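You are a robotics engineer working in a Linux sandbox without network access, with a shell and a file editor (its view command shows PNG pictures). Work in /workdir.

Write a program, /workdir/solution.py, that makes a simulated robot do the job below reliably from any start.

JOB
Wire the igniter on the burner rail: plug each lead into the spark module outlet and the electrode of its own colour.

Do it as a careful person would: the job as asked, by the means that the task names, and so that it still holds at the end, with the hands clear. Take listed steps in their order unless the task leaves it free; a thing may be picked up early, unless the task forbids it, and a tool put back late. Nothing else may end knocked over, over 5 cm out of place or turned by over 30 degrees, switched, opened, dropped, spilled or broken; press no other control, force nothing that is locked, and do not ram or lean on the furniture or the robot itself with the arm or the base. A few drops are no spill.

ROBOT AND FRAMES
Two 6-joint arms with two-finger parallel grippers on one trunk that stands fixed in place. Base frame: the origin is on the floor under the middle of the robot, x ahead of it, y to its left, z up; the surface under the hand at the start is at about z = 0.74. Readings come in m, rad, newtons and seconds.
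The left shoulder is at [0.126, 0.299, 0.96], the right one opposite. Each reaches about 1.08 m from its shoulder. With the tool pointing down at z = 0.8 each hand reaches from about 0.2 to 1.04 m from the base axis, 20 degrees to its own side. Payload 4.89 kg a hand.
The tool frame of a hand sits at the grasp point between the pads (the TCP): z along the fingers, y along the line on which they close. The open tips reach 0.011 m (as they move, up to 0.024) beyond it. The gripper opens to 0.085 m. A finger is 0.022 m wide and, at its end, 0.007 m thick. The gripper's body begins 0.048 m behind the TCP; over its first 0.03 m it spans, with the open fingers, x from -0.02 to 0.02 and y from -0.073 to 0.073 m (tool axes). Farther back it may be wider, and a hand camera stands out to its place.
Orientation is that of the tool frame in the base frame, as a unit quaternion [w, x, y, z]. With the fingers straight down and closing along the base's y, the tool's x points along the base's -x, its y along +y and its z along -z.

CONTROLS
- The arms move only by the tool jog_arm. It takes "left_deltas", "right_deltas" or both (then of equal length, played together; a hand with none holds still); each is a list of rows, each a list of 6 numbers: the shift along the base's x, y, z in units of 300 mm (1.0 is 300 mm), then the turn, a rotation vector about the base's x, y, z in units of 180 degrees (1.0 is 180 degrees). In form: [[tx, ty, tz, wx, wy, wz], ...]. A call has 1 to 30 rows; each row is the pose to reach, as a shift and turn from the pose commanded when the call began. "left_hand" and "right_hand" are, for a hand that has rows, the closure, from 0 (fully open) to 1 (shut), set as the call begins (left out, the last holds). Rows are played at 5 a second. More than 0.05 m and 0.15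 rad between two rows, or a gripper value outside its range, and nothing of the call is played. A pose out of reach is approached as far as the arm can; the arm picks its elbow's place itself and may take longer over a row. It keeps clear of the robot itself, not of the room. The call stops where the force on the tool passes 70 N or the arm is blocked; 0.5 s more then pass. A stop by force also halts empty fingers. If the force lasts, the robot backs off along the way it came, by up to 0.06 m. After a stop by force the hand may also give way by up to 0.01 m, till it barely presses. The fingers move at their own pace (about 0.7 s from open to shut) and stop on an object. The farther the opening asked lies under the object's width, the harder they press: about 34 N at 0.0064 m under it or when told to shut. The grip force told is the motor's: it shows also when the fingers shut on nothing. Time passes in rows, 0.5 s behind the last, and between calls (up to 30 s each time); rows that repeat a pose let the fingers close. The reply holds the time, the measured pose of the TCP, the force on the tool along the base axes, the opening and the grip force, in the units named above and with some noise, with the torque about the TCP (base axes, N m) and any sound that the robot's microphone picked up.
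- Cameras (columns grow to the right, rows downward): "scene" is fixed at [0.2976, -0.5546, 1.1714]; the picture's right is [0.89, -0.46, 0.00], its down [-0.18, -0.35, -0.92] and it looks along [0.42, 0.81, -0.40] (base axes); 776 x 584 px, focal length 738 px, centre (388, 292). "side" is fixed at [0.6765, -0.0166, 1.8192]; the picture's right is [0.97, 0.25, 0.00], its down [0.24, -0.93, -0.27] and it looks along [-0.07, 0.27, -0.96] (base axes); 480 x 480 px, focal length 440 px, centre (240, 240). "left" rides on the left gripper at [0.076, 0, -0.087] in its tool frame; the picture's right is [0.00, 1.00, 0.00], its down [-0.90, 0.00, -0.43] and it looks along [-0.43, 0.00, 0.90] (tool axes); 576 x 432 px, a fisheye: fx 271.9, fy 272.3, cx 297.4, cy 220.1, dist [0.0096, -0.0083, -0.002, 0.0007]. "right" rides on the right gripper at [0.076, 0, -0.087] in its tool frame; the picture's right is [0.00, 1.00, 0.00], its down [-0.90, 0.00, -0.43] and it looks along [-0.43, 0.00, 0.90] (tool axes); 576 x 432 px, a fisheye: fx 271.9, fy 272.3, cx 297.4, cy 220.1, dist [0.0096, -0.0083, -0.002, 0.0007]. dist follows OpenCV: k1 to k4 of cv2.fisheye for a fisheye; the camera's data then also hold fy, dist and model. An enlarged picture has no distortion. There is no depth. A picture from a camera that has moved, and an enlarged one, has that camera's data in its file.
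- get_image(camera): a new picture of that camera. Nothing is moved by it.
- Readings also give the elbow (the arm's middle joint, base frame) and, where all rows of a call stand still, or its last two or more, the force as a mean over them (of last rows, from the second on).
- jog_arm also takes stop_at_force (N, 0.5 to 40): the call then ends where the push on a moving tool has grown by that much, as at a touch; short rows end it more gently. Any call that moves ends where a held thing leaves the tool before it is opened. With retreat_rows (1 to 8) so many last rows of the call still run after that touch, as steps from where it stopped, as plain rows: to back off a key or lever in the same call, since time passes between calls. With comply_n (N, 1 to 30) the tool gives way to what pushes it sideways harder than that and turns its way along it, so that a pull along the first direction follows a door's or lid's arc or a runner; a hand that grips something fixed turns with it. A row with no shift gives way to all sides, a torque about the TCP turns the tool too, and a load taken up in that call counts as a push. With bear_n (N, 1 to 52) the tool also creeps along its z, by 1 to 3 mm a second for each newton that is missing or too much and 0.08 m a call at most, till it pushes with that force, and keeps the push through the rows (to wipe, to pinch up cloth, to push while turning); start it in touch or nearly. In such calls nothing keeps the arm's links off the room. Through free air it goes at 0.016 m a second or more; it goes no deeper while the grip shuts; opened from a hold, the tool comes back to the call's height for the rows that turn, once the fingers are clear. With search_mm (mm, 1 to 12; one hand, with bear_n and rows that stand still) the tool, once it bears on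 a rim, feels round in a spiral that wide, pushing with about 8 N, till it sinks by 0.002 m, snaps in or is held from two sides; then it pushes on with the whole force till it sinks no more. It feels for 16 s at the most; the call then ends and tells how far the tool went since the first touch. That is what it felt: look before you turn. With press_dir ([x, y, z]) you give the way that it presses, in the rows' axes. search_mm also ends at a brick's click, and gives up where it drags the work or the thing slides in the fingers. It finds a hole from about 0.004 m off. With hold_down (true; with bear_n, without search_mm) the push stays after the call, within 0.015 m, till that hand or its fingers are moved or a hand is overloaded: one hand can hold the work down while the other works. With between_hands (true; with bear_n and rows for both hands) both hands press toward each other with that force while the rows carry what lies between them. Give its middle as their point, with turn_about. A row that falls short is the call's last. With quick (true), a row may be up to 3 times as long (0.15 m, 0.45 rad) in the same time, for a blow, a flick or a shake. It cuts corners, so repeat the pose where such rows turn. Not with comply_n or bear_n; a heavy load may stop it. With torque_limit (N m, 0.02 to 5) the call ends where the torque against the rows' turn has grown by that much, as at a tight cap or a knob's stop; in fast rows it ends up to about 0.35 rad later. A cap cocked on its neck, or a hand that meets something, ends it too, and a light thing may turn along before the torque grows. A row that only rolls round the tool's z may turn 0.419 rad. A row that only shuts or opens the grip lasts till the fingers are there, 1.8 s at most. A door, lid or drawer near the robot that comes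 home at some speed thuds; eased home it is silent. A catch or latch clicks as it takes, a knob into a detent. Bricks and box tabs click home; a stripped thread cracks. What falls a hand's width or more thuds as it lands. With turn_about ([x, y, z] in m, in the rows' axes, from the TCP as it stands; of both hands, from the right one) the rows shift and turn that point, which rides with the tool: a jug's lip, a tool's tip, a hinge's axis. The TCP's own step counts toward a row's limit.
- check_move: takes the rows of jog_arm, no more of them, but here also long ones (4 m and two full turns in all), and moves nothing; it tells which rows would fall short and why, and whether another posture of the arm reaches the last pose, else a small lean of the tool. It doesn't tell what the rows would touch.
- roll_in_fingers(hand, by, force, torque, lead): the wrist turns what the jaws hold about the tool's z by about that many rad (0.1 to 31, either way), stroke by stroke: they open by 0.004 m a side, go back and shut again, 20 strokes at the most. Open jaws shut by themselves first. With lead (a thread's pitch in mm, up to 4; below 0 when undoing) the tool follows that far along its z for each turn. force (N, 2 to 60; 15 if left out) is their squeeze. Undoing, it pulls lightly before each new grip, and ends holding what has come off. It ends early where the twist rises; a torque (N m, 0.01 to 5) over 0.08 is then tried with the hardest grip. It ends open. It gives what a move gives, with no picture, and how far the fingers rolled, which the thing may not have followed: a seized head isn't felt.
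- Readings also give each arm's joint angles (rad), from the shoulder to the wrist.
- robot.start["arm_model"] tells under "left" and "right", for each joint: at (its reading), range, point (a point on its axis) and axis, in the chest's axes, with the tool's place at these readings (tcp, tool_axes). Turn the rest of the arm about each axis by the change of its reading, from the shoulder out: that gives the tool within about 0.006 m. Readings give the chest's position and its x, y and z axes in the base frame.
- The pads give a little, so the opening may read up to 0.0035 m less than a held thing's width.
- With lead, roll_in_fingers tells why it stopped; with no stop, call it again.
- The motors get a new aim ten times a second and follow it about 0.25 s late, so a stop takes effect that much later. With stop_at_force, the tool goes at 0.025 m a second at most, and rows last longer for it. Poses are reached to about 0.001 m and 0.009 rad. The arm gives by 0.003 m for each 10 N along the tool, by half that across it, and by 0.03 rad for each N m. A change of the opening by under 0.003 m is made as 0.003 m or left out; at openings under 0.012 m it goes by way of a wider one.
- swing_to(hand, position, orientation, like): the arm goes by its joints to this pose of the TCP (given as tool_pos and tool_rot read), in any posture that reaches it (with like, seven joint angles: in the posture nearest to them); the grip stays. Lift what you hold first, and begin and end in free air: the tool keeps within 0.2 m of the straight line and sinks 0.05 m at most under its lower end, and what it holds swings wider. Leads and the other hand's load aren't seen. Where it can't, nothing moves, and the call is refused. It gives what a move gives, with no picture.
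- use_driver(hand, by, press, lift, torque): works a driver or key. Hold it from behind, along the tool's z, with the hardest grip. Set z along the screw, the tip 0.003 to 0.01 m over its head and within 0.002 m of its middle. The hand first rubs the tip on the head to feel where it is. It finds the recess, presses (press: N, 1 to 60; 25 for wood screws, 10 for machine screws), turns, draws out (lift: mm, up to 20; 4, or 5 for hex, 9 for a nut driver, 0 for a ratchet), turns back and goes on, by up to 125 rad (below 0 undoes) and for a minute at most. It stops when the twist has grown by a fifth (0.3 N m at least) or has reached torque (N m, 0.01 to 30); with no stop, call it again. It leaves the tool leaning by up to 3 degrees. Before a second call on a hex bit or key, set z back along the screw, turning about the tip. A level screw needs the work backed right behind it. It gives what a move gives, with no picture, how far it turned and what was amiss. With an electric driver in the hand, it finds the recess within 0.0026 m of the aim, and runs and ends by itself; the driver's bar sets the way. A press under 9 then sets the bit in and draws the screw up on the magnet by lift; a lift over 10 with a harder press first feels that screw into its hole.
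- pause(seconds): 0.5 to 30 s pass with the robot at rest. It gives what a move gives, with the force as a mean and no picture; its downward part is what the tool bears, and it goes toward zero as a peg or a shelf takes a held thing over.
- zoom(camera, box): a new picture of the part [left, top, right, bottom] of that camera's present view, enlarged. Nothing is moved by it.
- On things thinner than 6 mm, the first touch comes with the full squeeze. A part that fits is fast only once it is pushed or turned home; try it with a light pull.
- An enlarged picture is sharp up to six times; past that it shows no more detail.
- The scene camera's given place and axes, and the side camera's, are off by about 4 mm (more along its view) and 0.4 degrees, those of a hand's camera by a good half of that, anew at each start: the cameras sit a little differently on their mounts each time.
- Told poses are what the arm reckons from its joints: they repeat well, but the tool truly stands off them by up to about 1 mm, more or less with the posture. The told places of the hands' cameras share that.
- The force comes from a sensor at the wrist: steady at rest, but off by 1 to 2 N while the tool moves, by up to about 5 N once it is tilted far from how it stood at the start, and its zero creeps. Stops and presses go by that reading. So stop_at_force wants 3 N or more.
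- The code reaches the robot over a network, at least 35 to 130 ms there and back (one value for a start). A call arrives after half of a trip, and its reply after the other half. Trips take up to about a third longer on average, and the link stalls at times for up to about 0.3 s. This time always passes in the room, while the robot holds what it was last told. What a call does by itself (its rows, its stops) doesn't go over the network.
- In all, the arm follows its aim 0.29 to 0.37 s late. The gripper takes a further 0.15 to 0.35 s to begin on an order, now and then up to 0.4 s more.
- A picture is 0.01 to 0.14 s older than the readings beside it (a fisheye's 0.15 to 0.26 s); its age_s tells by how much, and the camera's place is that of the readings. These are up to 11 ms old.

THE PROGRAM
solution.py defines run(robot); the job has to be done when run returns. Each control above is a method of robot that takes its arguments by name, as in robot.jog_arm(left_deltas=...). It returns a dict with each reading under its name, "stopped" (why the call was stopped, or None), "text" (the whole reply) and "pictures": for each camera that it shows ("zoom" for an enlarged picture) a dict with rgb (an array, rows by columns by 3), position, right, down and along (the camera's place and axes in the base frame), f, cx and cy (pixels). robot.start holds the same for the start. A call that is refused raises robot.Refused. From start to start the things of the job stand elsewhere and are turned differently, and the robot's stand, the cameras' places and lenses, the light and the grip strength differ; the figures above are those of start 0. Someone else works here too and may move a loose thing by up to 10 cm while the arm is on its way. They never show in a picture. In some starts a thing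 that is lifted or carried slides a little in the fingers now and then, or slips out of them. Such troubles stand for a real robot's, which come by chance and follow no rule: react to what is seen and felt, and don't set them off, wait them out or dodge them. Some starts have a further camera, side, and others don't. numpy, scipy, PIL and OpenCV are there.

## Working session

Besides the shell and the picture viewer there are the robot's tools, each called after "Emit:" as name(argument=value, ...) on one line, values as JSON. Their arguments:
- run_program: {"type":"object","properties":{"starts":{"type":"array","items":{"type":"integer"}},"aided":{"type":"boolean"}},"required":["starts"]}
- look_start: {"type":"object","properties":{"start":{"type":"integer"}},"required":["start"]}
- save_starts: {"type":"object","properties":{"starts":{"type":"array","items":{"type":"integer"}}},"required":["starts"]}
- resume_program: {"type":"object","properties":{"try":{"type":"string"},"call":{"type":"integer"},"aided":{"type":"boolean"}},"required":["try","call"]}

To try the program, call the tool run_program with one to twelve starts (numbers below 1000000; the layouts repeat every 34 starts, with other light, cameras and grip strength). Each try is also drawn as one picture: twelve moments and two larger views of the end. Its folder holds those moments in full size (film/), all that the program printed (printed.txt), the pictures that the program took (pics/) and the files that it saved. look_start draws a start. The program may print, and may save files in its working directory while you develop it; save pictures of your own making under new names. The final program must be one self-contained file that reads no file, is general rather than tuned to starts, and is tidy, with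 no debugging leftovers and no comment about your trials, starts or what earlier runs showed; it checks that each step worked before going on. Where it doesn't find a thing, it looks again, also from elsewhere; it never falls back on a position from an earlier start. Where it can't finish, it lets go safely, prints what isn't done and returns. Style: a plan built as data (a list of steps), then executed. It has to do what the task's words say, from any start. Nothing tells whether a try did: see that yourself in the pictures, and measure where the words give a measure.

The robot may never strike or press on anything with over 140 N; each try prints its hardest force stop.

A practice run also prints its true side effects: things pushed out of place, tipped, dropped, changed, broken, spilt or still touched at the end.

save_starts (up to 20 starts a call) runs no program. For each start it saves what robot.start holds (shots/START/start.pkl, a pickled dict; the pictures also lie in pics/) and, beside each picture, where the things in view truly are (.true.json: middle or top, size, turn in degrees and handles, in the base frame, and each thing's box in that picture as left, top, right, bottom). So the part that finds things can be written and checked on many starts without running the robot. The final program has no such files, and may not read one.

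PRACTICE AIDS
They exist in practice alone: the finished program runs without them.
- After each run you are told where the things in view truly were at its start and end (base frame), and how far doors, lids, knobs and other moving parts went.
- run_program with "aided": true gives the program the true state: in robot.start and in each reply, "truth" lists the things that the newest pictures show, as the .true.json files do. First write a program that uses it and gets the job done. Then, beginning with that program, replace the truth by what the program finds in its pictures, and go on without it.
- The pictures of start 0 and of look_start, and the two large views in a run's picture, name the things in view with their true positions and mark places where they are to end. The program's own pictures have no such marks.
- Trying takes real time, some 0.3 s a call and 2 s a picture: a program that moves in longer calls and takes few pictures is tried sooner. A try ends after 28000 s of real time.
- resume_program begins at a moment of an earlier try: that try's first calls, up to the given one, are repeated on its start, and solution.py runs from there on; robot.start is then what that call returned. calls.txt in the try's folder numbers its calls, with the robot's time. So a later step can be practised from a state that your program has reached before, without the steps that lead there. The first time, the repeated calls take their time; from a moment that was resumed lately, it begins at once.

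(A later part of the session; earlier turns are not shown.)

View /workdir/dev/ends_final.png

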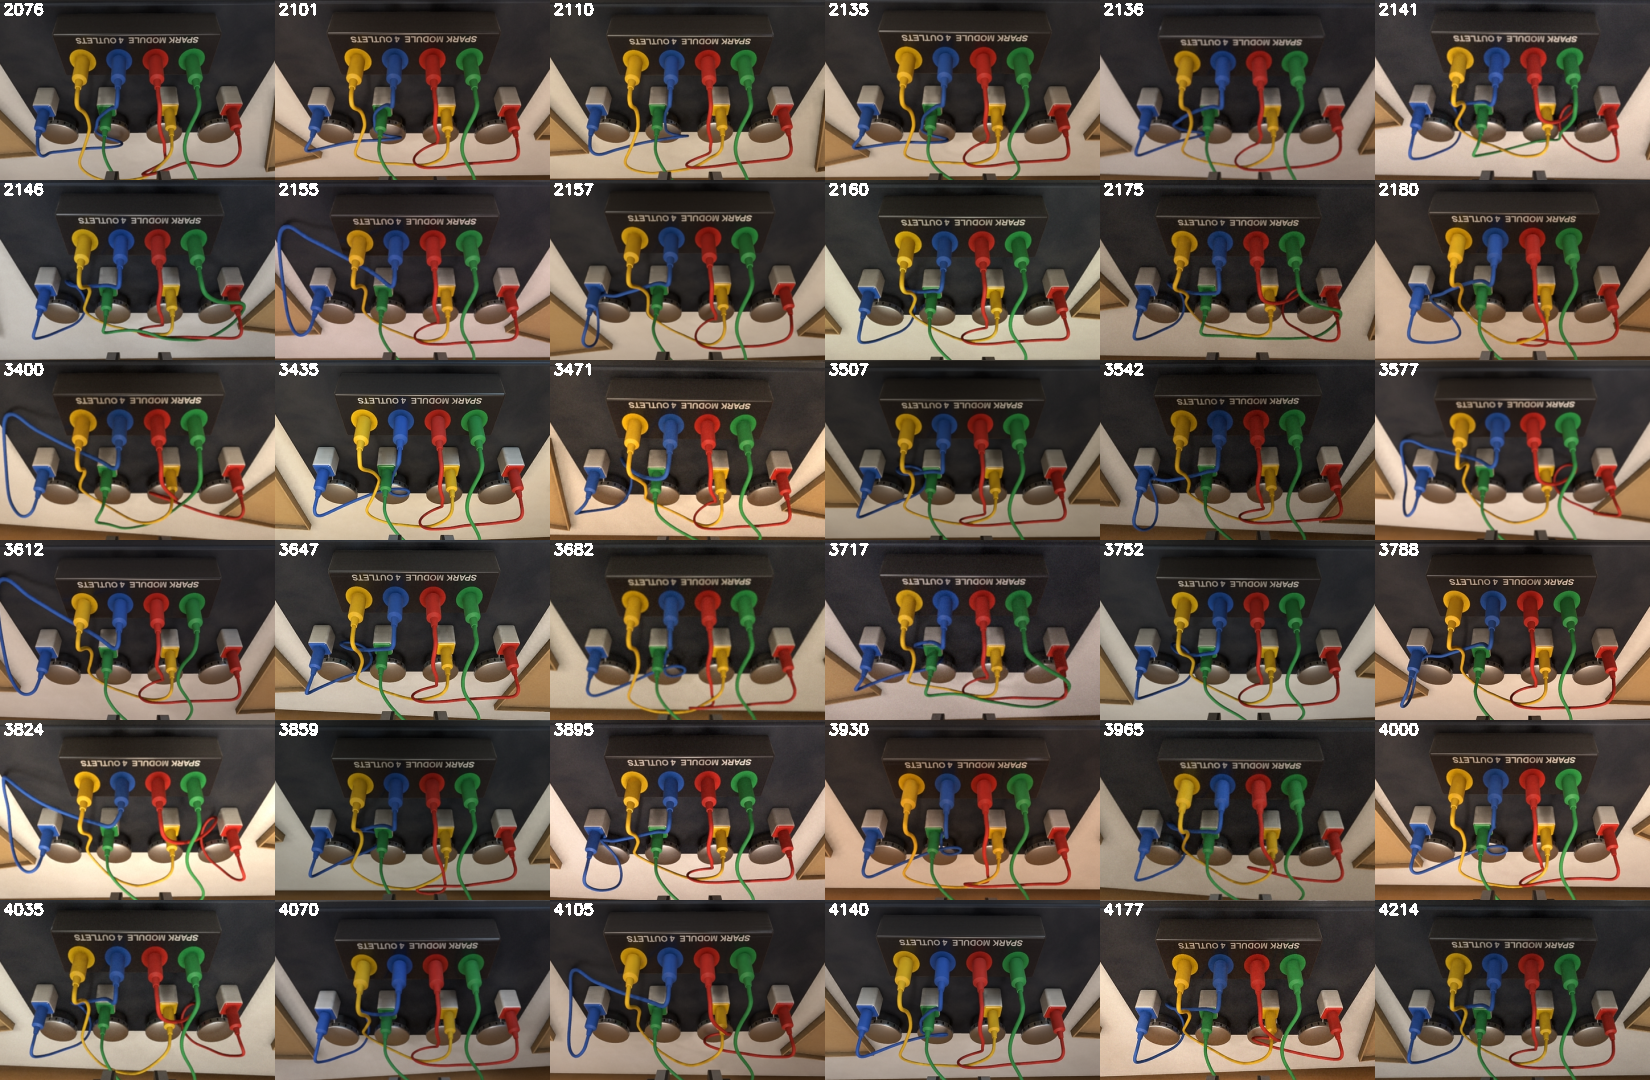

